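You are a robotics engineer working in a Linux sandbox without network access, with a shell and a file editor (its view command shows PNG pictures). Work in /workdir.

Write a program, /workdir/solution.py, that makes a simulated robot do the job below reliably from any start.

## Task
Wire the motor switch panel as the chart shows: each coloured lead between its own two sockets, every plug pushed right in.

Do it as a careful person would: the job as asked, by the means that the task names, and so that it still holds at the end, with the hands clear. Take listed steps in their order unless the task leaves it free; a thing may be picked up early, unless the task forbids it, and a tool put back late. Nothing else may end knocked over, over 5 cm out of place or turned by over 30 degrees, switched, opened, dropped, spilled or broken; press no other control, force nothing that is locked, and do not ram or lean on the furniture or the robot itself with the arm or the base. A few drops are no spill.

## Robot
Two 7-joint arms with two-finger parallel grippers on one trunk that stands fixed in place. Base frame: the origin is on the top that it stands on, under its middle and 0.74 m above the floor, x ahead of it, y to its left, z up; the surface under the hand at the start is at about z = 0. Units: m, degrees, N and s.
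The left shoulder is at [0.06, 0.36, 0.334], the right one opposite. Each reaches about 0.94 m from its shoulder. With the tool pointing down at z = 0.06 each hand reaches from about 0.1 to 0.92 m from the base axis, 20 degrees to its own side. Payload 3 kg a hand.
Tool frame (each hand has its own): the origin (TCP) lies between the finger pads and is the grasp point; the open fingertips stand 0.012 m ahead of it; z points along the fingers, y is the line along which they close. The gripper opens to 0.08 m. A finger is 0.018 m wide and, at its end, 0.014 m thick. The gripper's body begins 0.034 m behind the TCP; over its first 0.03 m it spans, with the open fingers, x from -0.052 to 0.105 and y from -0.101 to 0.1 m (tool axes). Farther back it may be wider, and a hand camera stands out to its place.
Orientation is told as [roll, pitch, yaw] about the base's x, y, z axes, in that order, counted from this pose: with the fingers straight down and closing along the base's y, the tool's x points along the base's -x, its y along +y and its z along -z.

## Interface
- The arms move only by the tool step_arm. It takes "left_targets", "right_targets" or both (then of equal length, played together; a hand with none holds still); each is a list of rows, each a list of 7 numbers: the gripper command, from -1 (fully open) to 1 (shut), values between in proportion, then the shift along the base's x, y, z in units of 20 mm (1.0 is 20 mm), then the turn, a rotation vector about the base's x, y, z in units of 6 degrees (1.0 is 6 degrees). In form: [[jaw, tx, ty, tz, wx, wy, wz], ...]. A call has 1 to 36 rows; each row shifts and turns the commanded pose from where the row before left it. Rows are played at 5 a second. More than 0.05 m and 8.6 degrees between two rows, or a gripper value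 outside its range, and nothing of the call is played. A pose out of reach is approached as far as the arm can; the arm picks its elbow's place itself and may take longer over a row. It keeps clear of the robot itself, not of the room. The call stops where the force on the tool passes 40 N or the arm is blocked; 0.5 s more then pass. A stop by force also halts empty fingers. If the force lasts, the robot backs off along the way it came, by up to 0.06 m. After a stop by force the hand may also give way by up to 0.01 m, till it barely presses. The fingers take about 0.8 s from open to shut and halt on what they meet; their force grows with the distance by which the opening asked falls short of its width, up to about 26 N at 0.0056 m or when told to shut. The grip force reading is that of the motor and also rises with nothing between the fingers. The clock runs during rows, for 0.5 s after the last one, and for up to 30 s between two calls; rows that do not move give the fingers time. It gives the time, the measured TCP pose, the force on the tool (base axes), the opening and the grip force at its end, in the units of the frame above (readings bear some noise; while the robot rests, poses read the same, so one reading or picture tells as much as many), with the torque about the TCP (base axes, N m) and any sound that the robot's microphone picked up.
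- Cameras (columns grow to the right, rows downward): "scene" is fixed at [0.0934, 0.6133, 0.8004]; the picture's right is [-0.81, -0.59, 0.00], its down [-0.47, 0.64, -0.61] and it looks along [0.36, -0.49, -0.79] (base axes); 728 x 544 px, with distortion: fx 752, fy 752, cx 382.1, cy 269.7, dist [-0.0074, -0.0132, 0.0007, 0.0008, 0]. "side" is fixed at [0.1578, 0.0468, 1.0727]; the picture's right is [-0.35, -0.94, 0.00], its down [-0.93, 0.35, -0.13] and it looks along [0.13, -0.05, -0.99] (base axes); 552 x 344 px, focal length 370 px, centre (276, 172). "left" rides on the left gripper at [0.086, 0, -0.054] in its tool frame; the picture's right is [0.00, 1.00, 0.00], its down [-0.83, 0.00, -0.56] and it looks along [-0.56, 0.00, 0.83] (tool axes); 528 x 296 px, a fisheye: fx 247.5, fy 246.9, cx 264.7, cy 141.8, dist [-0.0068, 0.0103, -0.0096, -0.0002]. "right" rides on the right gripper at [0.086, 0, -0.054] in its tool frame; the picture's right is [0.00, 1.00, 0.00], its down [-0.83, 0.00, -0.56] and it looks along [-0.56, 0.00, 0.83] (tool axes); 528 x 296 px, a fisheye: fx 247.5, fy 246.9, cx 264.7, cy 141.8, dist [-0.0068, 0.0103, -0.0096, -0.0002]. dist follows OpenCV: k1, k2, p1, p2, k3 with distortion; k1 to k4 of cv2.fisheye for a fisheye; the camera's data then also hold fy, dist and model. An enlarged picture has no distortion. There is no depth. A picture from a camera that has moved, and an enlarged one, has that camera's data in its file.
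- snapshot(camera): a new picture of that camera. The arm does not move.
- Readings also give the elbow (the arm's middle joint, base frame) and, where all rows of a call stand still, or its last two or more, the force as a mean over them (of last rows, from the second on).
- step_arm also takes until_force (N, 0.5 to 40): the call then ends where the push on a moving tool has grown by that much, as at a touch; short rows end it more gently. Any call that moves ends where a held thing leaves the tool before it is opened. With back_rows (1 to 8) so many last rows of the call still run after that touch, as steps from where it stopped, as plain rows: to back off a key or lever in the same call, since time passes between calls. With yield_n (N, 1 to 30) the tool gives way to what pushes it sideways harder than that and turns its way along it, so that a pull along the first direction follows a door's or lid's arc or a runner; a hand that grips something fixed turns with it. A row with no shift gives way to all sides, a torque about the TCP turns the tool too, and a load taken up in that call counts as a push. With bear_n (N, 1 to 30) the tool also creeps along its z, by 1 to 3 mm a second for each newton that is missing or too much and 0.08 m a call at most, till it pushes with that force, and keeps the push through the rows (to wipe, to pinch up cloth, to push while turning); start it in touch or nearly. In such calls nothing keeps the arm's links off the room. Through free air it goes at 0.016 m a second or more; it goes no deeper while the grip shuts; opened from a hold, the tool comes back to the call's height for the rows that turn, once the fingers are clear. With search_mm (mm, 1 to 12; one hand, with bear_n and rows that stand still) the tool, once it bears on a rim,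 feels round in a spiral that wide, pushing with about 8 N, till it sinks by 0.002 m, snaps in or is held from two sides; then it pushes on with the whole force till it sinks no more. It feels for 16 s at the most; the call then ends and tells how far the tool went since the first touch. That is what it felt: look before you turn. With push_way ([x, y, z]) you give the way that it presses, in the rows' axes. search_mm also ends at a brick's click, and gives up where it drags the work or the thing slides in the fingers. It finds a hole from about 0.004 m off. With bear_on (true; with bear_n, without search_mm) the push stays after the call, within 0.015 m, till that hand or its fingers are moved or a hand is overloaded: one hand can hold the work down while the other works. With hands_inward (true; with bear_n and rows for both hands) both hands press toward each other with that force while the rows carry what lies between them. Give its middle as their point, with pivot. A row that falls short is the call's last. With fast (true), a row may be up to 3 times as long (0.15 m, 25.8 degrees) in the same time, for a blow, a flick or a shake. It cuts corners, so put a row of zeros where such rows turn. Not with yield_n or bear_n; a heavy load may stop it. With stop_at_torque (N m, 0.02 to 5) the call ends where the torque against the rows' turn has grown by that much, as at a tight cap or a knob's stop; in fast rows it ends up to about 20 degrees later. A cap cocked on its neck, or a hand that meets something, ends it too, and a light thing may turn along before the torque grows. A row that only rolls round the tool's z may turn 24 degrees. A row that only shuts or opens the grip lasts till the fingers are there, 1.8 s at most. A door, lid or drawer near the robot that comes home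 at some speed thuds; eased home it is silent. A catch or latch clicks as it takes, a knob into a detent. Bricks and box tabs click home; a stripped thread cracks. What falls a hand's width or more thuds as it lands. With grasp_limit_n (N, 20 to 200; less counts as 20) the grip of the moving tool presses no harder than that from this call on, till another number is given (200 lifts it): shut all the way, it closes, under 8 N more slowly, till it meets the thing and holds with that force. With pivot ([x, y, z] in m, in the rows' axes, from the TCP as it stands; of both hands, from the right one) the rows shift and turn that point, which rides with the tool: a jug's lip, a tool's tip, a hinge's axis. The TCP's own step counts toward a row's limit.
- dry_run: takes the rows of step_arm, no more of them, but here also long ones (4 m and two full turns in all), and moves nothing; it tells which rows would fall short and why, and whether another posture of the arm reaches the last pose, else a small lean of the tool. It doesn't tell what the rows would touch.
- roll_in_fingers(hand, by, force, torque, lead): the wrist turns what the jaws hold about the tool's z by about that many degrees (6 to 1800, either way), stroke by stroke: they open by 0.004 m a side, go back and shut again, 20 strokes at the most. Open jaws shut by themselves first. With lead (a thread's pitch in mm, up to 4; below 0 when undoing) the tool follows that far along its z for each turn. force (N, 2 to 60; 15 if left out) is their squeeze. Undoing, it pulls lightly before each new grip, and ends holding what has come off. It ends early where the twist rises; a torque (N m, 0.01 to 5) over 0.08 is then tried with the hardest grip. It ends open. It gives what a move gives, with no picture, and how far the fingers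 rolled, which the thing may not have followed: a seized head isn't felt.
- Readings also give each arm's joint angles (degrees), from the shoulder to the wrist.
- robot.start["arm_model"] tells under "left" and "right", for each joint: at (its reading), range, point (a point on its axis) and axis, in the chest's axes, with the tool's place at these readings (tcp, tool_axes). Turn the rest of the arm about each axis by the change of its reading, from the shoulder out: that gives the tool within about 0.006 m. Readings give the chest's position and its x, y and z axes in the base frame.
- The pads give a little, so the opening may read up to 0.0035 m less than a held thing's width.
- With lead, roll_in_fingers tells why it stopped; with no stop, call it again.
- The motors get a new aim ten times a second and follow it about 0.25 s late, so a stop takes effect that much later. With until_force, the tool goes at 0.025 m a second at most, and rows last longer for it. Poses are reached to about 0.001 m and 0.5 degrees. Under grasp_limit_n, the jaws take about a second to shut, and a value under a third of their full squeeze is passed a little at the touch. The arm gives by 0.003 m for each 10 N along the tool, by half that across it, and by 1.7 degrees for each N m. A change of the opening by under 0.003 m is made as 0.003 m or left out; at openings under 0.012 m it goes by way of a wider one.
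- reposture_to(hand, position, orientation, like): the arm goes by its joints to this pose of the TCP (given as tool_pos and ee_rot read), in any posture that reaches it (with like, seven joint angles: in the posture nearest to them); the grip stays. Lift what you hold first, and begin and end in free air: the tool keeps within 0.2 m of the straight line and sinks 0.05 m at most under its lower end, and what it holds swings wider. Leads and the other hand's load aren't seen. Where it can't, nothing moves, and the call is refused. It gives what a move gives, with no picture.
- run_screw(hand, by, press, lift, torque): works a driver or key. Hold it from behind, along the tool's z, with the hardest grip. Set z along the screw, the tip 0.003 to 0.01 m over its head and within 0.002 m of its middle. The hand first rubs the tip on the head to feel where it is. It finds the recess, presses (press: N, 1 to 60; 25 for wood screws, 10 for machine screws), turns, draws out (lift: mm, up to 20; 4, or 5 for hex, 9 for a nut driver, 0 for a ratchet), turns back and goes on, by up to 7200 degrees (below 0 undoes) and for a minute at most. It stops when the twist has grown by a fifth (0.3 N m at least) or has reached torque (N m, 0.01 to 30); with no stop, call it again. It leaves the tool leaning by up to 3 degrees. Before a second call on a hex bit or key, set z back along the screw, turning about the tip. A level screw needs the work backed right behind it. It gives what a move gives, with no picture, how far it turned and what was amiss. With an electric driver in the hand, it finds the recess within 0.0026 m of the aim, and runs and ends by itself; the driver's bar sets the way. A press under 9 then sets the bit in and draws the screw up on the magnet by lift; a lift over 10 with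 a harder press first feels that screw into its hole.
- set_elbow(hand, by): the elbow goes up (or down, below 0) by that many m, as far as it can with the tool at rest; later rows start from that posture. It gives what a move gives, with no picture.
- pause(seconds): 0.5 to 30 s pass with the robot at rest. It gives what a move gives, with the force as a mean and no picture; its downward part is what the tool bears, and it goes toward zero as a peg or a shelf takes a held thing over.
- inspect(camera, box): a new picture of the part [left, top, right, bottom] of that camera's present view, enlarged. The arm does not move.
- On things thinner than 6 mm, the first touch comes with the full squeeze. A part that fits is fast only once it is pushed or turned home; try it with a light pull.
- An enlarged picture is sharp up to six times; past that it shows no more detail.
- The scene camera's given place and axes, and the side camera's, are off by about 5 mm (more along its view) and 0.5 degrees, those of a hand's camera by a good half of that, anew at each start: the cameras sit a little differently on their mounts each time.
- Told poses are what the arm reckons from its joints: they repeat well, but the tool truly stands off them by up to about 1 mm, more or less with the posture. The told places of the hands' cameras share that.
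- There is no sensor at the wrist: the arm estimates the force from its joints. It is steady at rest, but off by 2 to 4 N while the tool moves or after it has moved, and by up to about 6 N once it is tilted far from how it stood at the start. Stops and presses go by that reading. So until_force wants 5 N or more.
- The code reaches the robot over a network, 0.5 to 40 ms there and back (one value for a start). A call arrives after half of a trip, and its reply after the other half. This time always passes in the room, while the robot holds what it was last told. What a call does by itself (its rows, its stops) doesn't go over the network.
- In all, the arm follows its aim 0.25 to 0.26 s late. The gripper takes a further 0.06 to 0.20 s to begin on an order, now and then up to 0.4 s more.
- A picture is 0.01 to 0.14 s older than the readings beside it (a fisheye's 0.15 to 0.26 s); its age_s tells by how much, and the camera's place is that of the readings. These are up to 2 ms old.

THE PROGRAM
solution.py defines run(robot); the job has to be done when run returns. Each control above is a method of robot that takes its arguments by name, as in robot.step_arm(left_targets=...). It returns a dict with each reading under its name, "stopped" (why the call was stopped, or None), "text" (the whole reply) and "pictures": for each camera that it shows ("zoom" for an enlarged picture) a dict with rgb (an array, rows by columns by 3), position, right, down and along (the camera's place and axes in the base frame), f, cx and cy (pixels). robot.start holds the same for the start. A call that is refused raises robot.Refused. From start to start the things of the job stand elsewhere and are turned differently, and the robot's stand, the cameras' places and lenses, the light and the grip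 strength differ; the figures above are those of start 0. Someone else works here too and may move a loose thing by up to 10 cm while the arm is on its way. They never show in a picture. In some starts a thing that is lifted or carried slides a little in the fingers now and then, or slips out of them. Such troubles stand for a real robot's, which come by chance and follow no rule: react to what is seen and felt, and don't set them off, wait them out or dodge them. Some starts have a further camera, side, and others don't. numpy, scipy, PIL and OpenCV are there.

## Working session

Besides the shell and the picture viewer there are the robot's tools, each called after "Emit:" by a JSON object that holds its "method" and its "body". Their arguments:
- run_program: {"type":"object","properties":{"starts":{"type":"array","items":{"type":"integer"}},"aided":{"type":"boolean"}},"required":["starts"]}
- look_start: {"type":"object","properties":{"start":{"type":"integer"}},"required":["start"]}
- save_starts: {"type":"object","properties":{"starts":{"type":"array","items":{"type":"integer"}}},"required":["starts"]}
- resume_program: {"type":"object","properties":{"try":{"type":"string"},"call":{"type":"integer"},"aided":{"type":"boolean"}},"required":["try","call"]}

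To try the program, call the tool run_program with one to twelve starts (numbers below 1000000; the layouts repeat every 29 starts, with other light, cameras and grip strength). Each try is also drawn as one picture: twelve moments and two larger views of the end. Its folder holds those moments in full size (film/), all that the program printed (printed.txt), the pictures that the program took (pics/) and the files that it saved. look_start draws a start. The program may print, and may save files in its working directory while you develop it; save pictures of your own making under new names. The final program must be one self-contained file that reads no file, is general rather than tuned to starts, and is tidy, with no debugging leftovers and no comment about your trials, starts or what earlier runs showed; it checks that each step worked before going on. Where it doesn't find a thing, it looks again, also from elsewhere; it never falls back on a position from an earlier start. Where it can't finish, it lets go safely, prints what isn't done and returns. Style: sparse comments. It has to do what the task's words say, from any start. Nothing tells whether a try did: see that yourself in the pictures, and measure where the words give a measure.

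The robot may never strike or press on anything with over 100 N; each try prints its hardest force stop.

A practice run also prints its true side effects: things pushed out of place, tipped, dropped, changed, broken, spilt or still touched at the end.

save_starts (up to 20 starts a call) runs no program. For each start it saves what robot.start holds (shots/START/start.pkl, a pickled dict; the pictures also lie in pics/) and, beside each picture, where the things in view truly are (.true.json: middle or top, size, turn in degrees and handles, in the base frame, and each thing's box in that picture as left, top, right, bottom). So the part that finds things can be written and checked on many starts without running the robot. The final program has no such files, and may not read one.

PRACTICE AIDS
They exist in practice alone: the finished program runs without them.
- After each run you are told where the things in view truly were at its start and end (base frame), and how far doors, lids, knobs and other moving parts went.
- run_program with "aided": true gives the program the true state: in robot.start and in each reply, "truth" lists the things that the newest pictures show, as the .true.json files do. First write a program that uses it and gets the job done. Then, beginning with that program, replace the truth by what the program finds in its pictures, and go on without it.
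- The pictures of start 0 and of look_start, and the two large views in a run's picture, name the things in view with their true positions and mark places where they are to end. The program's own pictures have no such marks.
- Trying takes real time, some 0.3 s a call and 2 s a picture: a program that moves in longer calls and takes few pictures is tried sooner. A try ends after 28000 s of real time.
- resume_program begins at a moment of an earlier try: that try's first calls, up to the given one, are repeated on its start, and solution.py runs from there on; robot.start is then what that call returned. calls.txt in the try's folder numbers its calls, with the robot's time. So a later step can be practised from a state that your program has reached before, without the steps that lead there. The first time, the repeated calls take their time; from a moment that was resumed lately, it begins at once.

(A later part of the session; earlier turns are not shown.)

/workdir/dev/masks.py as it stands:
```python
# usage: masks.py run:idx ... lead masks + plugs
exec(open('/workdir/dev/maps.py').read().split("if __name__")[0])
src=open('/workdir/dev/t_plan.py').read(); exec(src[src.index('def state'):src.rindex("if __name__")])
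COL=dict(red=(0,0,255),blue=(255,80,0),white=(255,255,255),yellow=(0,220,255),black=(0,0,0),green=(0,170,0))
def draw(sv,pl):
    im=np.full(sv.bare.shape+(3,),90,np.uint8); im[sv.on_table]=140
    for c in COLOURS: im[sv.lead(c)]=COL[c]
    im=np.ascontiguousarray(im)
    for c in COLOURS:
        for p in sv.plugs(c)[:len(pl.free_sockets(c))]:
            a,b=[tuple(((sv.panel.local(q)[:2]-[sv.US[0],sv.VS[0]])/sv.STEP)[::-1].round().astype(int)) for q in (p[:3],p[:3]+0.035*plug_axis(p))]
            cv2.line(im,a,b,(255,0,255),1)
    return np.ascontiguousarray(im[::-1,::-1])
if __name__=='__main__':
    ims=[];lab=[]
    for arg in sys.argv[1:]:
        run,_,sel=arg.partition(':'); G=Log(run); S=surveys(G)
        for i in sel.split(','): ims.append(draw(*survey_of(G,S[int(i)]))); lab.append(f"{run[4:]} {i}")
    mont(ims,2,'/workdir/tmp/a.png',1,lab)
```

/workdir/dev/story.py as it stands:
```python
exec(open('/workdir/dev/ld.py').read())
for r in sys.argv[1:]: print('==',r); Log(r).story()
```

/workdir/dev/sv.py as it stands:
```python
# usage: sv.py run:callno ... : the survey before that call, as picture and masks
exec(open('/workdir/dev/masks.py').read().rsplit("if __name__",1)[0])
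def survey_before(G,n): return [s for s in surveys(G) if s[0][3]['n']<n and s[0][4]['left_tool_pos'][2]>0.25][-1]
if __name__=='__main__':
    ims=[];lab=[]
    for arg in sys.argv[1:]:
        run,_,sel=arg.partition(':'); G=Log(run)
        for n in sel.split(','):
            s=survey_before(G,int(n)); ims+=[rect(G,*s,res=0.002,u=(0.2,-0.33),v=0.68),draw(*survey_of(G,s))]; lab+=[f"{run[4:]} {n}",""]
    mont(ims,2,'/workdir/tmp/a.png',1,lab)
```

View /workdir/tmp/a.png

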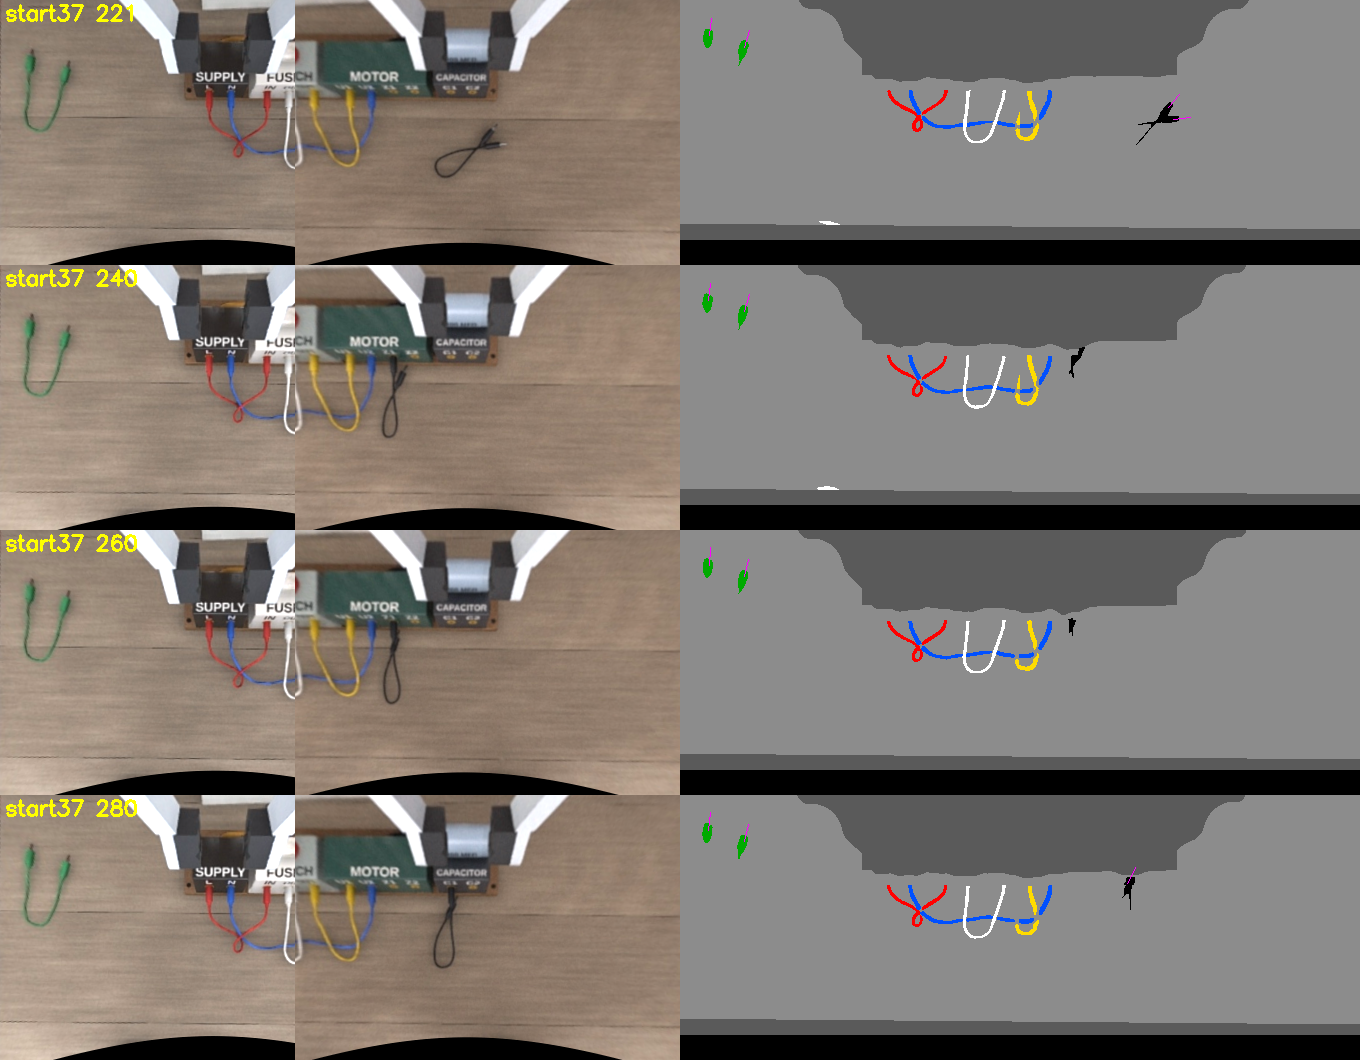

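```bash
cd /workdir; cat dev/tr.py; python3 dev/tr.py 027_start37 black 1 300 | head -120
```

```text
# usage: tr.py run colour a b : truth of a colour's plugs at calls a..b
exec(open('/workdir/dev/ld.py').read())
G=Log(sys.argv[1]); a,b=int(sys.argv[3]),int(sys.argv[4])
for name,k,d in G.L:
    if name in('note','job') or not a<=d['n']<=b or name=='dry_run' and len(sys.argv)<6: continue
    h=[h for h in HANDS if h+'_targets' in k]
    print('#',d['n'],name,[(x,G.uvz(d[x+'_tool_pos']).tolist(),d[x+'_gripper_width'],d[x+'_gripper_force']) for x in h if x+'_tool_pos' in d],G.truth(d,sys.argv[2]),d.get('heard'),str(d.get('stopped'))[:100])
# 1 step_arm [('left', [-56.9, 282.0, 270.1], 0.0799, 0.1), ('right', [-61.0, -198.4, 270.4], 0.0799, 0.0)] ['[ -64. -287.    6.]y-35t90', '[ -83. -313.    6.]y-30t90'] None None
# 2 snapshot [] ['[ -64. -287.    6.]y-35t90', '[ -83. -313.    6.]y-30t90'] None None
# 3 snapshot [] ['[ -64. -287.    6.]y-35t90', '[ -83. -313.    6.]y-30t90'] None None
# 4 step_arm [('left', [-77.3, 231.6, 170.0], 0.0799, 0.1), ('right', [-80.4, -148.0, 170.6], 0.0799, 0.0)] ['[ -64. -287.    6.]y-35t90', '[ -83. -313.    6.]y-30t90'] None None
# 5 snapshot [] ['[ -64. -287.    6.]y-35t90', '[ -83. -313.    6.]y-30t90'] None None
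# 6 snapshot [] ['[ -64. -287.    6.]y-35t90', '[ -83. -313.    6.]y-30t90'] None None
# 7 step_arm [('left', [-103.5, 682.0, 334.5], 0.0204, 0.1), ('right', [-20.5, -59.9, 270.2], 0.0197, 0.1)] ['[ -64. -287.    6.]y-35t90', '[ -83. -313.    6.]y-30t90'] None None
# 8 snapshot [] ['[ -64. -287.    6.]y-35t90', '[ -83. -313.    6.]y-30t90'] None None
# 9 step_arm [('left', [-70.2, 249.7, 299.5], 0.0204, 0.0), ('right', [-70.5, -250.6, 300.3], 0.0197, 0.0)] ['[ -64. -287.    6.]y-35t90', '[ -83. -313.    6.]y-30t90'] None None
# 10 snapshot [] ['[ -64. -287.    6.]y-35t90', '[ -83. -313.    6.]y-30t90'] None None
# 11 snapshot [] ['[ -64. -287.    6.]y-35t90', '[ -83. -313.    6.]y-30t90'] None None
# 13 step_arm [('left', [-103.5, 681.9, 334.9], 0.0204, 0.1), ('right', [-161.8, 178.1, 104.9], 0.0197, 0.0)] ['[ -64. -287.    6.]y-35t90', '[ -83. -313.    6.]y-30t90'] None None
# 14 snapshot [] ['[ -64. -287.    6.]y-35t90', '[ -83. -313.    6.]y-30t90'] None None
# 16 step_arm [('right', [-149.8, 179.8, 61.4], 0.0197, 0.1)] ['[ -64. -287.    6.]y-35t90', '[ -83. -313.    6.]y-30t90'] None None
# 17 step_arm [('right', [-149.9, 179.7, 15.2], 0.0199, 0.9)] ['[ -64. -287.    6.]y-35t90', '[ -83. -313.    6.]y-30t90'] None None
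# 18 step_arm [('left', [0.4, 359.2, 299.6], 0.0204, 0.0), ('right', [0.3, -360.0, 299.4], 0.0197, 0.0)] ['[ -64. -287.    6.]y-35t90', '[ -83. -313.    6.]y-30t90'] None None
# 19 snapshot [] ['[ -64. -287.    6.]y-35t90', '[ -83. -313.    6.]y-30t90'] None None
# 20 snapshot [] ['[ -64. -287.    6.]y-35t90', '[ -83. -313.    6.]y-30t90'] None None
# 22 step_arm [('left', [-103.2, 681.6, 334.9], 0.0204, 0.2), ('right', [-162.6, 222.4, 104.8], 0.0197, 0.0)] ['[ -64. -287.    6.]y-35t90', '[ -83. -313.    6.]y-30t90'] None None
# 23 snapshot [] ['[ -64. -287.    6.]y-35t90', '[ -83. -313.    6.]y-30t90'] None None
# 25 step_arm [('right', [-149.4, 223.4, 60.9], 0.0197, 0.1)] ['[ -64. -287.    6.]y-35t90', '[ -83. -313.    6.]y-30t90'] None None
# 26 step_arm [('right', [-151.5, 223.3, 12.4], 0.0197, 0.0)] ['[ -64. -287.    6.]y-35t90', '[ -83. -313.    6.]y-30t90'] None None
# 27 step_arm [('right', [-151.6, 223.3, 12.4], 0.0108, 31.3)] ['[ -64. -287.    6.]y-35t90', '[ -83. -313.    6.]y-30t90'] None None
# 28 step_arm [('right', [-68.9, 222.6, 334.2], 0.0108, 31.6)] ['[ -64. -287.    6.]y-35t90', '[ -83. -313.    6.]y-30t90'] None None
# 29 step_arm [('right', [121.3, -555.0, 334.1], 0.0108, 31.2)] ['[ -64. -287.    6.]y-35t90', '[ -83. -313.    6.]y-30t90'] None None
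# 30 step_arm [('right', [121.3, -555.0, 334.1], 0.0108, 31.2)] ['[ -64. -287.    6.]y-35t90', '[ -83. -313.    6.]y-30t90'] None None
# 31 step_arm [('right', [70.0, -530.6, 33.7], 0.0108, 31.0)] ['[ -64. -287.    6.]y-35t90', '[ -83. -313.    6.]y-30t90'] None None
# 32 step_arm [('right', [71.5, -530.1, 13.6], 0.0108, 31.0)] ['[ -64. -287.    6.]y-35t90', '[ -83. -313.    6.]y-30t90'] None None
# 33 step_arm [('right', [71.4, -530.1, 13.6], 0.0197, 0.1)] ['[ -64. -287.    6.]y-35t90', '[ -83. -313.    6.]y-30t90'] None None
# 34 step_arm [('right', [70.7, -529.6, 48.2], 0.0197, 0.0)] ['[ -64. -287.    6.]y-35t90', '[ -83. -313.    6.]y-30t90'] None None
# 35 step_arm [('left', [-70.2, 249.7, 300.0], 0.0204, 0.1), ('right', [-69.9, -251.3, 299.8], 0.0197, 0.0)] ['[ -64. -287.    6.]y-35t90', '[ -83. -313.    6.]y-30t90'] None None
# 36 snapshot [] ['[ -64. -287.    6.]y-35t90', '[ -83. -313.    6.]y-30t90'] None None
# 37 snapshot [] ['[ -64. -287.    6.]y-35t90', '[ -83. -313.    6.]y-30t90'] None None
# 39 step_arm [('left', [-82.7, 179.5, 104.9], 0.0204, 0.0), ('right', [-114.1, -598.4, 334.8], 0.0197, 0.1)] ['[ -64. -287.    6.]y-35t90', '[ -83. -313.    6.]y-30t90'] None None
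# 40 snapshot [] ['[ -64. -287.    6.]y-35t90', '[ -83. -313.    6.]y-30t90'] None None
# 42 step_arm [('left', [-73.4, 181.0, 61.0], 0.0204, 0.1)] ['[ -64. -287.    6.]y-35t90', '[ -83. -313.    6.]y-30t90'] None None
# 43 step_arm [('left', [-73.1, 181.7, 13.3], 0.0204, 0.1)] ['[ -64. -287.    6.]y-35t90', '[ -83. -313.    6.]y-30t90'] None None
# 44 step_arm [('left', [-73.1, 181.7, 13.2], 0.0106, 30.8)] ['[ -64. -287.    6.]y-35t90', '[ -83. -313.    6.]y-30t90'] None None
# 45 step_arm [('left', [-71.1, 181.7, 334.5], 0.0106, 31.4)] ['[ -64. -287.    6.]y-35t90', '[ -83. -313.    6.]y-30t90'] None None
# 46 step_arm [('left', [120.9, 595.0, 334.4], 0.0106, 31.3)] ['[ -64. -287.    6.]y-35t90', '[ -83. -313.    6.]y-30t90'] None None
# 47 step_arm [('left', [69.9, 619.9, 33.4], 0.0106, 30.8)] ['[ -64. -287.    6.]y-35t90', '[ -83. -313.    6.]y-30t90'] None None
# 48 step_arm [('left', [70.0, 619.7, 14.4], 0.0106, 31.1)] ['[ -64. -287.    6.]y-35t90', '[ -83. -313.    6.]y-30t90'] None None
# 49 step_arm [('left', [69.9, 619.8, 14.4], 0.0206, 0.1)] ['[ -64. -287.    6.]y-35t90', '[ -83. -313.    6.]y-30t90'] None None
# 50 step_arm [('left', [70.4, 619.7, 49.2], 0.0206, 0.0)] ['[ -64. -287.    6.]y-35t90', '[ -83. -313.    6.]y-30t90'] None None
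# 51 step_arm [('left', [-71.0, 249.6, 299.9], 0.0206, 0.1), ('right', [-70.4, -250.9, 298.6], 0.0197, 0.0)] ['[ -64. -287.    6.]y-35t90', '[ -83. -313.    6.]y-30t90'] None None
# 52 snapshot [] ['[ -64. -287.    6.]y-35t90', '[ -83. -313.    6.]y-30t90'] None None
# 53 snapshot [] ['[ -64. -287.    6.]y-35t90', '[ -83. -313.    6.]y-30t90'] None None
# 55 step_arm [('left', [-96.4, -98.1, 104.7], 0.0206, 0.0), ('right', [-114.6, -598.2, 334.4], 0.0197, 0.0)] ['[ -64. -287.    6.]y-35t90', '[ -83. -313.    6.]y-30t90'] None None
# 56 snapshot [] ['[ -64. -287.    6.]y-35t90', '[ -83. -313.    6.]y-30t90'] None None
# 58 step_arm [('left', [-88.8, -93.7, 61.3], 0.0206, 0.1)] ['[ -64. -287.    6.]y-35t90', '[ -83. -313.    6.]y-30t90'] None None
# 59 step_arm [('left', [-88.0, -93.6, 12.2], 0.0206, 0.1)] ['[ -64. -287.    6.]y-35t90', '[ -83. -313.    6.]y-30t90'] None None
# 60 step_arm [('left', [-88.4, -93.7, 13.0], 0.0106, 30.7)] ['[ -64. -287.    6.]y-35t90', '[ -83. -313.    6.]y-30t90'] None None
# 61 step_arm [('left', [-46.0, -82.8, 48.8], 0.0106, 31.1)] ['[ -64. -287.    6.]y-35t90', '[ -83. -313.    6.]y-30t90'] None None
# 62 inspect [] ['[ -64. -287.    6.]y-35t90', '[ -83. -313.    6.]y-30t90'] None None
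# 63 step_arm [('left', [-40.5, -81.7, 56.3], 0.0106, 31.2)] ['[ -64. -287.    6.]y-35t90', '[ -83. -313.    6.]y-30t90'] None None
# 64 step_arm [('left', [-41.0, -82.6, 57.2], 0.0106, 30.7)] ['[ -64. -287.    6.]y-35t90', '[ -83. -313.    6.]y-30t90'] None None
# 65 step_arm [('left', [-27.2, -82.6, 56.9], 0.0106, 31.4)] ['[ -64. -287.    6.]y-35t90', '[ -83. -313.    6.]y-30t90'] None None
# 66 step_arm [('left', [-19.3, -82.7, 56.8], 0.0106, 31.2)] ['[ -64. -287.    6.]y-35t90', '[ -83. -313.    6.]y-30t90'] snap None
# 67 step_arm [('left', [-19.4, -82.6, 56.7], 0.0106, 31.4)] ['[ -64. -287.    6.]y-35t90', '[ -83. -313.    6.]y-30t90'] None None
# 68 step_arm [('left', [-20.6, -82.9, 57.4], 0.0206, 0.0)] ['[ -64. -287.    6.]y-35t90', '[ -83. -313.    6.]y-30t90'] None None
# 69 step_arm [('left', [-20.9, -82.6, 92.2], 0.0206, 0.0)] ['[ -64. -287.    6.]y-35t90', '[ -83. -313.    6.]y-30t90'] None None
# 70 step_arm [('left', [-71.6, 250.3, 299.7], 0.0206, 0.2), ('right', [-70.3, -250.4, 299.3], 0.0197, 0.1)] ['[ -64. -287.    6.]y-35t90', '[ -83. -313.    6.]y-30t90'] None None
# 71 snapshot [] ['[ -64. -287.    6.]y-35t90', '[ -83. -313.    6.]y-30t90'] None None
# 72 snapshot [] ['[ -64. -287.    6.]y-35t90', '[ -83. -313.    6.]y-30t90'] None None
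# 74 step_arm [('left', [-104.8, 683.2, 334.5], 0.0206, 0.0), ('right', [-146.0, 113.4, 104.3], 0.0197, 0.1)] ['[ -64. -287.    6.]y-35t90', '[ -83. -313.    6.]y-30t90'] None None
# 75 snapshot [] ['[ -64. -287.    6.]y-35t90', '[ -83. -313.    6.]y-30t90'] None None
# 77 step_arm [('right', [-132.2, 115.7, 60.2], 0.0197, 0.0)] ['[ -64. -287.    6.]y-35t90', '[ -83. -313.    6.]y-30t90'] None None
# 78 step_arm [('right', [-133.2, 116.3, 13.1], 0.0197, 0.1)] ['[ -64. -287.    6.]y-35t90', '[ -83. -313.    6.]y-30t90'] None None
# 79 step_arm [('right', [-133.3, 116.2, 13.2], 0.0106, 30.7)] ['[ -64. -287.    6.]y-35t90', '[ -83. -313.    6.]y-30t90'] None None
# 80 step_arm [('right', [-44.1, 221.6, 47.9], 0.0106, 30.9)] ['[ -64. -287.    6.]y-35t90', '[ -83. -313.    6.]y-30t90'] None None
# 81 inspect [] ['[ -64. -287.    6.]y-35t90', '[ -83. -313.    6.]y-30t90'] None None
# 82 step_arm [('right', [-38.3, 222.8, 57.1], 0.0106, 30.6)] ['[ -64. -287.    6.]y-35t90', '[ -83. -313.    6.]y-30t90'] None None
# 83 step_arm [('right', [-37.9, 223.9, 59.2], 0.0106, 30.9)] ['[ -64. -287.    6.]y-35t90', '[ -83. -313.    6.]y-30t90'] None None
# 84 step_arm [('right', [-26.1, 223.9, 57.9], 0.0106, 31.3)] ['[ -64. -287.    6.]y-35t90', '[ -83. -313.    6.]y-30t90'] None None
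# 85 step_arm [('right', [-15.2, 224.2, 57.8], 0.0106, 31.3)] ['[ -64. -287.    6.]y-35t90', '[ -83. -313.    6.]y-30t90'] snap None
# 86 step_arm [('right', [-15.3, 224.1, 57.7], 0.0106, 31.0)] ['[ -64. -287.    6.]y-35t90', '[ -83. -313.    6.]y-30t90'] None None
# 87 step_arm [('right', [-15.1, 223.1, 59.0], 0.0206, 0.0)] ['[ -64. -287.    6.]y-35t90', '[ -83. -313.    6.]y-30t90'] None None
# 88 step_arm [('right', [-14.9, 223.2, 93.3], 0.0206, 0.1)] ['[ -64. -287.    6.]y-35t90', '[ -83. -313.    6.]y-30t90'] None None
# 89 step_arm [('left', [-71.7, 250.3, 300.1], 0.0206, 0.0), ('right', [-70.4, -251.2, 298.9], 0.0206, 0.1)] ['[ -64. -287.    6.]y-35t90', '[ -83. -313.    6.]y-30t90'] None None
# 90 snapshot [] ['[ -64. -287.    6.]y-35t90', '[ -83. -313.    6.]y-30t90'] None None
# 91 snapshot [] ['[ -64. -287.    6.]y-35t90', '[ -83. -313.    6.]y-30t90'] None None
# 93 step_arm [('left', [-105.0, 683.1, 334.8], 0.0206, 0.1), ('right', [38.4, -591.5, 103.9], 0.0206, 0.0)] ['[ -64. -287.    6.]y-35t90', '[ -83. -313.    6.]y-30t90'] None None
# 94 snapshot [] ['[ -64. -287.    6.]y-35t90', '[ -83. -313.    6.]y-30t90'] None None
# 96 step_arm [('right', [48.2, -590.5, 59.9], 0.0206, 0.0)] ['[ -64. -287.    6.]y-35t90', '[ -83. -313.    6.]y-30t90'] None None
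# 97 step_arm [('right', [48.5, -589.0, 13.3], 0.0206, 0.0)] ['[ -64. -287.    6.]y-35t90', '[ -83. -313.    6.]y-30t90'] None None
# 98 step_arm [('right', [48.6, -589.0, 13.2], 0.0106, 30.9)] ['[ -64. -287.    6.]y-35t90', '[ -83. -313.    6.]y-30t90'] None None
# 99 step_arm [('right', [48.0, -588.6, 333.1], 0.0106, 30.9)] ['[ -64. -287.    6.]y-35t90', '[ -83. -313.    6.]y-30t90'] None None
# 100 step_arm [('right', [5.0, -20.4, 333.2], 0.0106, 31.0)] ['[ -64. -287.    6.]y-35t90', '[ -83. -313.    6.]y-30t90'] None None
# 101 step_arm [('right', [-44.8, -45.6, 47.7], 0.0106, 31.2)] ['[ -64. -287.    6.]y-35t90', '[ -83. -313.    6.]y-30t90'] None None
# 102 inspect [] ['[ -64. -287.    6.]y-35t90', '[ -83. -313.    6.]y-30t90'] None None
# 103 step_arm [('right', [-38.2, -44.5, 56.4], 0.0106, 30.8)] ['[ -64. -287.    6.]y-35t90', '[ -83. -313.    6.]y-30t90'] None None
# 104 step_arm [('right', [-38.3, -44.5, 57.4], 0.0106, 30.5)] ['[ -64. -287.    6.]y-35t90', '[ -83. -313.    6.]y-30t90'] None None
# 105 step_arm [('right', [-24.5, -44.0, 57.5], 0.0106, 30.8)] ['[ -64. -287.    6.]y-35t90', '[ -83. -313.    6.]y-30t90'] None None
# 106 step_arm [('right', [-16.3, -43.9, 57.0], 0.0106, 30.9)] ['[ -64. -287.    6.]y-35t90', '[ -83. -313.    6.]y-30t90'] snap None
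# 107 step_arm [('right', [-16.4, -43.9, 56.9], 0.0106, 30.7)] ['[ -64. -287.    6.]y-35t90', '[ -83. -313.    6.]y-30t90'] None None
# 108 step_arm [('right', [-16.4, -43.9, 56.9], 0.0206, 0.1)] ['[ -64. -287.    6.]y-35t90', '[ -83. -313.    6.]y-30t90'] None None
# 109 step_arm [('right', [-17.3, -44.8, 92.8], 0.0206, 0.0)] ['[ -64. -287.    6.]y-35t90', '[ -83. -313.    6.]y-30t90'] None None
# 110 step_arm [('left', [-71.6, 250.4, 299.8], 0.0206, 0.1), ('right', [-70.6, -250.3, 298.9], 0.0206, 0.0)] ['[ -64. -287.    6.]y-35t90', '[ -83. -313.    6.]y-30t90'] None None
# 111 snapshot [] ['[ -64. -287.    6.]y-35t90', '[ -83. -313.    6.]y-30t90'] None None
# 112 snapshot [] ['[ -64. -287.    6.]y-35t90', '[ -83. -313.    6.]y-30t90'] None None
# 114 step_arm [('left', [-59.7, 18.1, 104.6], 0.0206, 0.1), ('right', [-115.4, -598.5, 333.4], 0.0206, 0.1)] ['[ -64. -287.    6.]y-35t90', '[ -83. -313.    6.]y-30t90'] None None
# 115 snapshot [] ['[ -64. -287.    6.]y-35t90', '[ -83. -313.    6.]y-30t90'] None None
# 117 step_arm [('left', [-48.9, 21.1, 62.4], 0.0235, 0.0)] ['[ -64. -287.    6.]y-35t90', '[ -83. -313.    6.]y-30t90'] None None
# 118 step_arm [('left', [-48.1, 20.4, 15.3], 0.0235, 0.0)] ['[ -64. -287.    6.]y-35t90', '[ -83. -313.    6.]y-30t90'] None None
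# 119 step_arm [('left', [-48.1, 20.4, 15.4], 0.0103, 31.5)] ['[ -64. -287.    6.]y-35t90', '[ -83. -313.    6.]y-30t90'] None None
# 120 step_arm [('left', [-49.3, 19.5, 44.7], 0.0103, 31.3)] ['[ -64. -287.    6.]y-35t90', '[ -83. -313.    6.]y-30t90'] None None
# 121 inspect [] ['[ -64. -287.    6.]y-35t90', '[ -83. -313.    6.]y-30t90'] None None
# 122 step_arm [('left', [-48.7, 20.1, 56.2], 0.0103, 30.8)] ['[ -64. -287.    6.]y-35t90', '[ -83. -313.    6.]y-30t90'] None None
# 123 step_arm [('left', [-48.7, 19.5, 56.1], 0.0103, 30.6)] ['[ -64. -287.    6.]y-35t90', '[ -83. -313.    6.]y-30t90'] None None
# 124 step_arm [('left', [-33.8, 20.1, 55.6], 0.0101, 30.7)] ['[ -64. -287.    6.]y-35t90', '[ -83. -313.    6.]y-30t90'] None None
# 125 step_arm [('left', [-21.9, 19.7, 55.7], 0.0101, 31.1)] ['[ -64. -287.    6.]y-35t90', '[ -83. -313.    6.]y-30t90'] snap None
# 126 step_arm [('left', [-21.9, 19.7, 55.6], 0.0101, 30.8)] ['[ -64. -287.    6.]y-35t90', '[ -83. -313.    6.]y-30t90'] None None
# 127 step_arm [('left', [-21.9, 19.7, 55.6], 0.0202, 0.0)] ['[ -64. -287.    6.]y-35t90', '[ -83. -313.    6.]y-30t90'] None None
# 128 step_arm [('left', [-24.4, 19.9, 90.5], 0.0202, 0.1)] ['[ -64. -287.    6.]y-35t90', '[ -83. -313.    6.]y-30t90'] None None
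# 129 step_arm [('left', [-72.0, 250.2, 300.4], 0.0202, 0.0), ('right', [-70.6, -249.8, 298.4], 0.0206, 0.1)] ['[ -64. -287.    6.]y-35t90', '[ -83. -313.    6.]y-30t90'] None None
# 130 snapshot [] ['[ -64. -287.    6.]y-35t90', '[ -83. -313.    6.]y-30t90'] None None
# 131 snapshot [] ['[ -64. -287.    6.]y-35t90', '[ -83. -313.    6.]y-30t90'] None None
# 132 reposture_to [] ['[ -64. -287.    6.]y-35t90', '[ -83. -313.    6.]y-30t90'] None None
# 134 step_arm [('left', [-103.7, 682.2, 335.6], 0.0202, 0.0), ('right', [-16.4, 356.8, 103.9], 0.0206, 0.0)] ['[ -64. -287.    6.]y-35t90', '[ -83. -313.    6.]y-30t90'] None None
# 135 snapshot [] ['[ -64. -287.    6.]y-35t90', '[ -83. -313.    6.]y-30t90'] None NoneTraceback (most recent call last):
  File "/workdir/dev/tr.py", line 7, in <module>
    print('#',d['n'],name,[(x,G.uvz(d[x+'_tool_pos']).tolist(),d[x+'_gripper_width'],d[x+'_gripper_force']) for x in h if x+'_tool_pos' in d],G.truth(d,sys.argv[2]),d.get('heard'),str(d.get('stopped'))[:100])
    ~~~~~^^^^^^^^^^^^^^^^^^^^^^^^^^^^^^^^^^^^^^^^^^^^^^^^^^^^^^^^^^^^^^^^^^^^^^^^^^^^^^^^^^^^^^^^^^^^^^^^^^^^^^^^^^^^^^^^^^^^^^^^^^^^^^^^^^^^^^^^^^^^^^^^^^^^^^^^^^^^^^^^^^^^^^^^^^^^^^^^^^^^^^^^^^^^^^^^^^^^^^^
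BrokenPipeError: [Errno 32] Broken pipe
```

```bash
cd /workdir; python3 dev/sv.py 027_start37:15,57,181,202,518,531,554,568 
```

```text
(no output)
```

View /workdir/tmp/a.png

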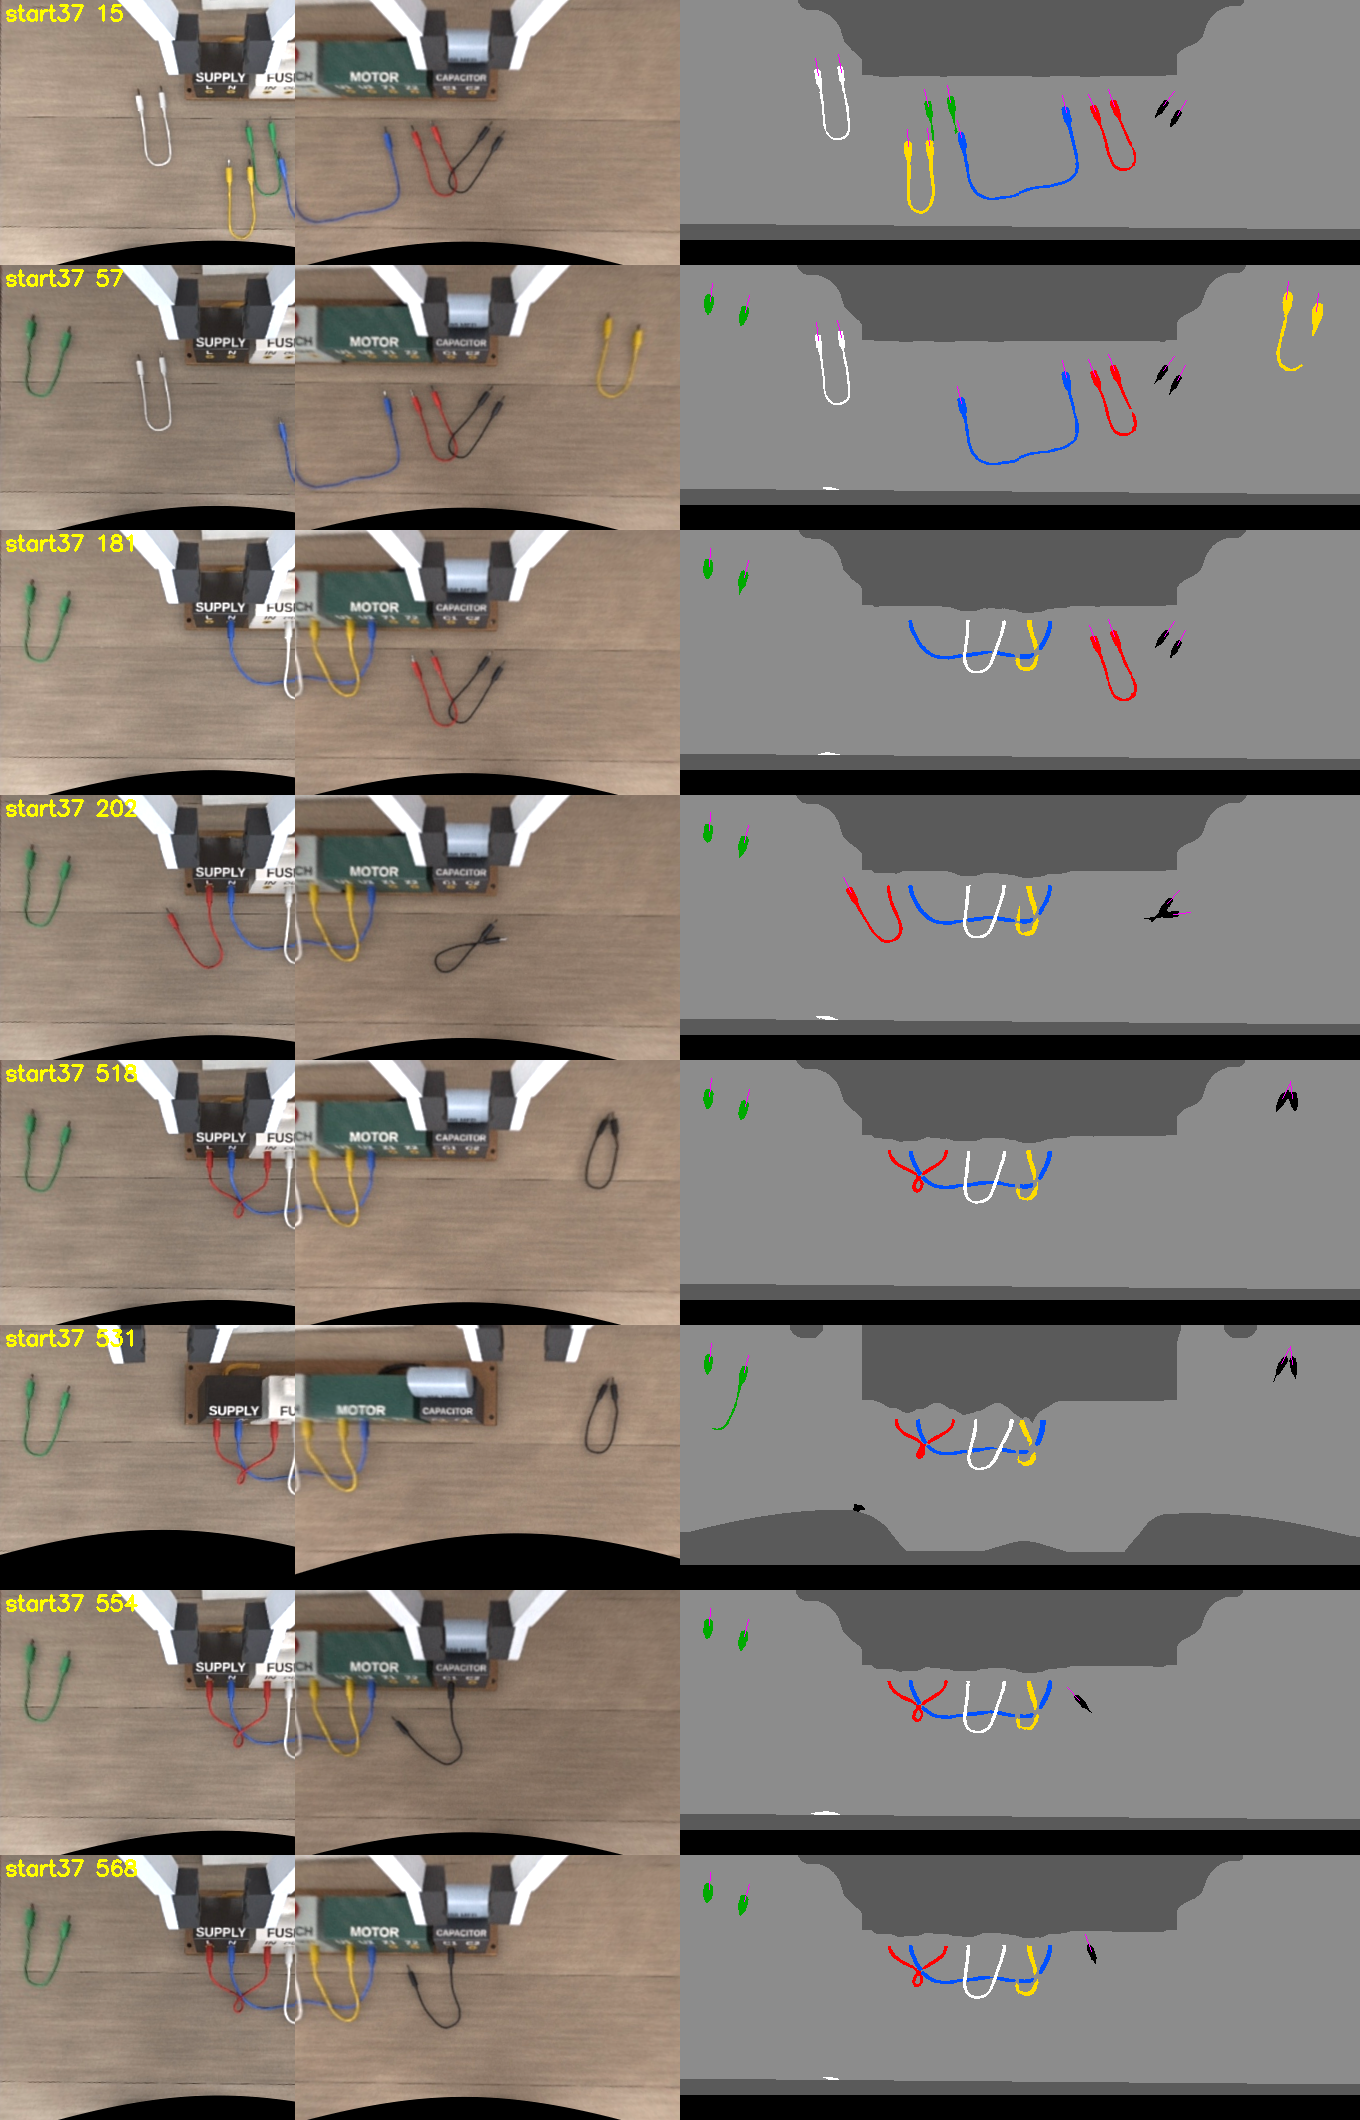

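```bash
cd /workdir; ls runs | tr '\n' ' '; for r in $(ls runs | grep -E '^0(1[5-9]|2[0-9])'); do if [ -f runs/$r/log.pkl ]; then python3 dev/story.py $r 2>/dev/null | grep -E "seated|^==" | tr '\n' '|' | grep seated | cut -c1-420; fi; done
```

```text
003_start0 004_start0 005_start0 006_start0 007_start0 008_start0 009_start0 009_start16 009_start19 009_start24 009_start25 009_start26 009_start27 009_start28 009_start4 009_start5 009_start7 009_start8 010_start0 010_start4 011_start0 012_start0 012_start16 012_start4 012_start5 012_start7 013_start0 013_start1 013_start2 013_start4 013_start5 014_start0 015_start0 015_start1 015_start24 015_start4 015_start7 016_start0 017_start19 017_start26 017_start27 017_start4 017_start8 018_start0 018_start27 018_start4 018_start8 019_start0 019_start19 019_start27 019_start4 020_start0 020_start27 020_start4 020_start8 021_start1 021_start19 021_start27 021_start4 021_start8 022_start1 022_start25 022_start26 022_start27 022_start28 023_start29 023_start31 023_start32 023_start34 023_start35 023_start36 023_start38 023_start39 023_start40 023_start41 024_start29 025_start29 026_start13 026_start14 026_start15 026_start16 026_start17 026_start18 026_start2 026_start20 026_start24 026_start25 027_start21 027_start22 027_start23 027_start30 027_start33 027_start37 027_start45 027_start48 027_start55 027_start56 027_start57 027_start60 == 015_start0|#311 t=434 green -> 11 left seated [ -10. -261.] 0 hand 0 -0.25 goal  side -1 cost 10.7|
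== 015_start1|#168 t=243 white -> 4 left seated [-10.  57.] 0 hand 0 0.0 goal  side 1 cost 8.0|#384 t=608 green -> 11 left seated [ -10. -261.] 0 hand 0 -0.25 goal  side -1 cost 10.6|
== 015_start24|#100 t=142 yellow -> 6 right seated [-10. -45.] 0 hand 0 0.0 goal  side 1 cost 8.0|#188 t=293 white -> 3 right seated [-10. 121.] 0 hand 0 0.0 goal  side -1 cost 8.0|#221 t=346 white -> 3 right seated [-10. 121.] 0 hand 0 0.0 goal  side -1 cost 10.0|#241 t=377 white -> 3 right seated [-10. 121.] 0 hand 0 0.0 goal  side -1 cost 12.0|#385 t=591 green -> 11 right seated [ -10. -261.] 0 hand 0 -0.25 goal  
== 015_start4|#117 t=174 yellow -> 6 right seated [-10. -45.] 0 hand 0 0.0 goal  side 1 cost 8.0|#283 t=405 red -> 0 left seated [-10. 261.] 0 hand 0 0.0 goal  side -1 cost 13.1|
== 015_start7|#314 t=456 red -> 0 left seated [-10. 261.] 0 hand 0 0.0 goal  side 1 cost 9.6|
== 017_start27|#296 t=431 green -> 11 left seated [ -10. -159.] 0 hand 0 -0.25 goal  side -1 cost 16.5|#335 t=466 green -> 11 left seated [ -10. -261.] 0 hand 0 -0.25 goal  side -1 cost 16.5|#423 t=503 green -> 11 left seated [ -10. -261.] 0 hand 0 -0.25 goal  side -1 cost 19.5|
== 017_start8|#101 t=148 yellow -> 6 left seated [-10. -45.] 0 hand 0 0.0 goal  side 1 cost 14.1|#298 t=444 green -> 11 left seated [ -10. -261.] 0 hand 0 -0.25 goal  side -1 cost 17.8|#347 t=482 green -> 11 left seated [ -10. -261.] 0 hand 0 -0.25 goal  side -1 cost 20.8|
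== 022_start1|#264 t=414 green -> 11 left seated [ -10. -261.] 0 hand 0 -0.25 goal  side -1 cost 17.3|#283 t=453 green -> 11 left seated [ -10. -261.] 0 hand 0 -0.25 goal  side -1 cost 20.3|
== 022_start26|#386 t=586 red -> 0 left seated [-10. 159.] 0 hand 0 0.0 goal  side 1 cost 25.7|
== 022_start27|#301 t=437 red -> 2 right seated [-10. 159.] 0 hand 0 0.0 goal  side -1 cost 27.7|#371 t=529 red -> 2 right seated [-10. 159.] 0 hand 0 0.0 goal  side -1 cost 30.7|
== 023_start31|#462 t=665 green -> 9 left seated [ -10. -159.] 0 hand 0 -0.25 goal  side 1 cost 36.8|#697 t=1066 yellow -> 6 left seated [-10. -45.] 0 hand 0 0.0 goal  side -1 cost 35.7|#719 t=1106 yellow -> 5 right seated [-10. -45.] 0 hand 0 0.0 goal  side -1 cost 37.5|#748 t=1153 yellow -> 5 right seated [-10.  19.] 0 hand 0 0.0 goal  side -1 cost 37.5|#778 t=1202 yellow -> 5 right seated [-10.  19.] 0 hand 0 0.0 
== 026_start13|#298 t=455 red -> 0 right seated [-10. 261.] 0 hand 0 0.0 goal  side 0 cost 0.2|#331 t=477 yellow -> 5 left seated [-10.  19.] 0 hand 0 0.0 goal  side 0 cost 0.1|#362 t=497 red -> 0 right seated [-14. 261.] 0 hand 0 0.0 goal  side 0 cost 0.2|#386 t=516 yellow -> 5 left seated [-12.  19.] 0 hand 0 0.0 goal  side 0 cost 0.1|
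== 026_start14|#296 t=456 blue -> 1 right seated [-10. 223.] 0 hand 0 0.0 goal  side 0 cost 0.2|#327 t=476 red -> 2 right seated [-10. 159.] 0 hand 0 0.0 goal  side 0 cost 0.2|#359 t=498 red -> 2 right seated [-12. 159.] 0 hand 0 0.0 goal  side 0 cost 0.2|#383 t=515 blue -> 1 right seated [-12. 223.] 0 hand 0 0.0 goal  side 0 cost 0.2|
== 026_start15|#307 t=482 blue -> 1 right seated [-10. 223.] 0 hand 0 0.0 goal  side 0 cost 0.2|#338 t=503 black -> 10 left seated [ -10. -223.] 0 hand 0 -0.25 goal  side 0 cost 1.1|#371 t=525 blue -> 1 right seated [-12. 223.] 0 hand 0 0.0 goal  side 0 cost 0.2|#395 t=543 black -> 10 left seated [ -12. -223.] 0 hand 0 -0.25 goal  side 0 cost 1.1|
== 026_start16|#326 t=507 white -> 4 left seated [-10.  57.] 0 hand 0 0.0 goal  side 0 cost 0.2|#356 t=527 black -> 8 left seated [ -10. -121.] 0 hand 0 0.0 goal  side 0 cost 0.2|#388 t=548 white -> 4 left seated [-12.  57.] 0 hand 0 0.0 goal  side 0 cost 0.2|#412 t=565 black -> 8 left seated [ -12. -121.] 0 hand 0 0.0 goal  side 0 cost 0.2|
== 026_start17|#322 t=494 green -> 9 left seated [ -10. -159.] 0 hand 0 -0.25 goal  side 0 cost 1.0|#354 t=515 white -> 4 right seated [-10.  57.] 0 hand 0 0.0 goal  side 0 cost 0.1|#384 t=536 white -> 4 right seated [-12.  57.] 0 hand 0 0.0 goal  side 0 cost 0.1|#408 t=554 green -> 9 left seated [ -12. -159.] 0 hand 0 -0.25 goal  side 0 cost 1.0|
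== 026_start18|#296 t=452 red -> 2 right seated [-10. 159.] 0 hand 0 0.0 goal  side 0 cost 0.1|#327 t=472 red -> 0 right seated [-10. 261.] 0 hand 0 0.0 goal  side 0 cost 0.2|#358 t=493 red -> 0 right seated [-13. 261.] 0 hand 0 0.0 goal  side 0 cost 0.2|#382 t=511 red -> 2 right seated [-12. 159.] 0 hand 0 0.0 goal  side 0 cost 0.1|
== 026_start2|#162 t=275 white -> 4 left seated [-10.  57.] 0 hand 0 0.0 goal  side 1 cost 14.1|#337 t=535 yellow -> 5 left seated [-10.  19.] 0 hand 0 0.0 goal  side 0 cost 0.1|#369 t=556 black -> 10 right seated [ -10. -223.] 0 hand 0 -0.25 goal  side 0 cost 6.1|#399 t=579 yellow -> 5 left seated [-12.  19.] 0 hand 0 0.0 goal  side 0 cost 0.1|#423 t=596 black -> 10 right seated [ -12. -223.] 0 hand 0 -0.25 goal  si
== 026_start20|#316 t=498 yellow -> 6 left seated [-10. -45.] 0 hand 0 0.0 goal  side 0 cost 0.1|#348 t=519 red -> 2 right seated [-10. 159.] 0 hand 0 0.0 goal  side 0 cost 0.1|#381 t=542 red -> 2 right seated [-12. 159.] 0 hand 0 0.0 goal  side 0 cost 0.1|#405 t=560 yellow -> 6 left seated [-13. -45.] 0 hand 0 0.0 goal  side 0 cost 0.1|
== 026_start24|#297 t=463 black -> 10 right seated [ -10. -223.] 0 hand 0 -0.25 goal  side 0 cost 6.0|#327 t=485 green -> 11 right seated [ -10. -261.] 0 hand 0 -0.25 goal  side 0 cost 5.7|#358 t=508 black -> 10 right seated [ -12. -223.] 0 hand 0 -0.25 goal  side 0 cost 6.0|#382 t=526 green -> 11 right seated [ -13. -261.] 0 hand 0 -0.25 goal  side 0 cost 5.7|
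== 026_start25|#335 t=540 black -> 10 right seated [ -10. -223.] 0 hand 0 -0.25 goal  side 0 cost 6.1|#365 t=564 red -> 2 right seated [-10. 159.] 0 hand 0 0.0 goal  side 0 cost 0.1|#395 t=585 red -> 2 right seated [-12. 159.] 0 hand 0 0.0 goal  side 0 cost 0.1|#419 t=605 black -> 10 right seated [ -12. -223.] 0 hand 0 -0.25 goal  side 0 cost 6.1|
== 027_start37|#240 t=393 black -> 8 left seated [ -10. -121.] 0 hand 0 0.0 goal  side -1 cost 14.2|#260 t=428 black -> 10 left seated [ -10. -121.] 0 hand 0 -0.25 goal  side -1 cost 16.8|#280 t=464 black -> 10 left seated [ -10. -223.] 0 hand 0 -0.25 goal  side -1 cost 16.8|#301 t=504 black -> 10 left seated [ -10. -223.] 0 hand 0 -0.25 goal  side -1 cost 19.8|#320 t=540 black -> 8 left seated [ -10. -223.] 0 hand 0
```

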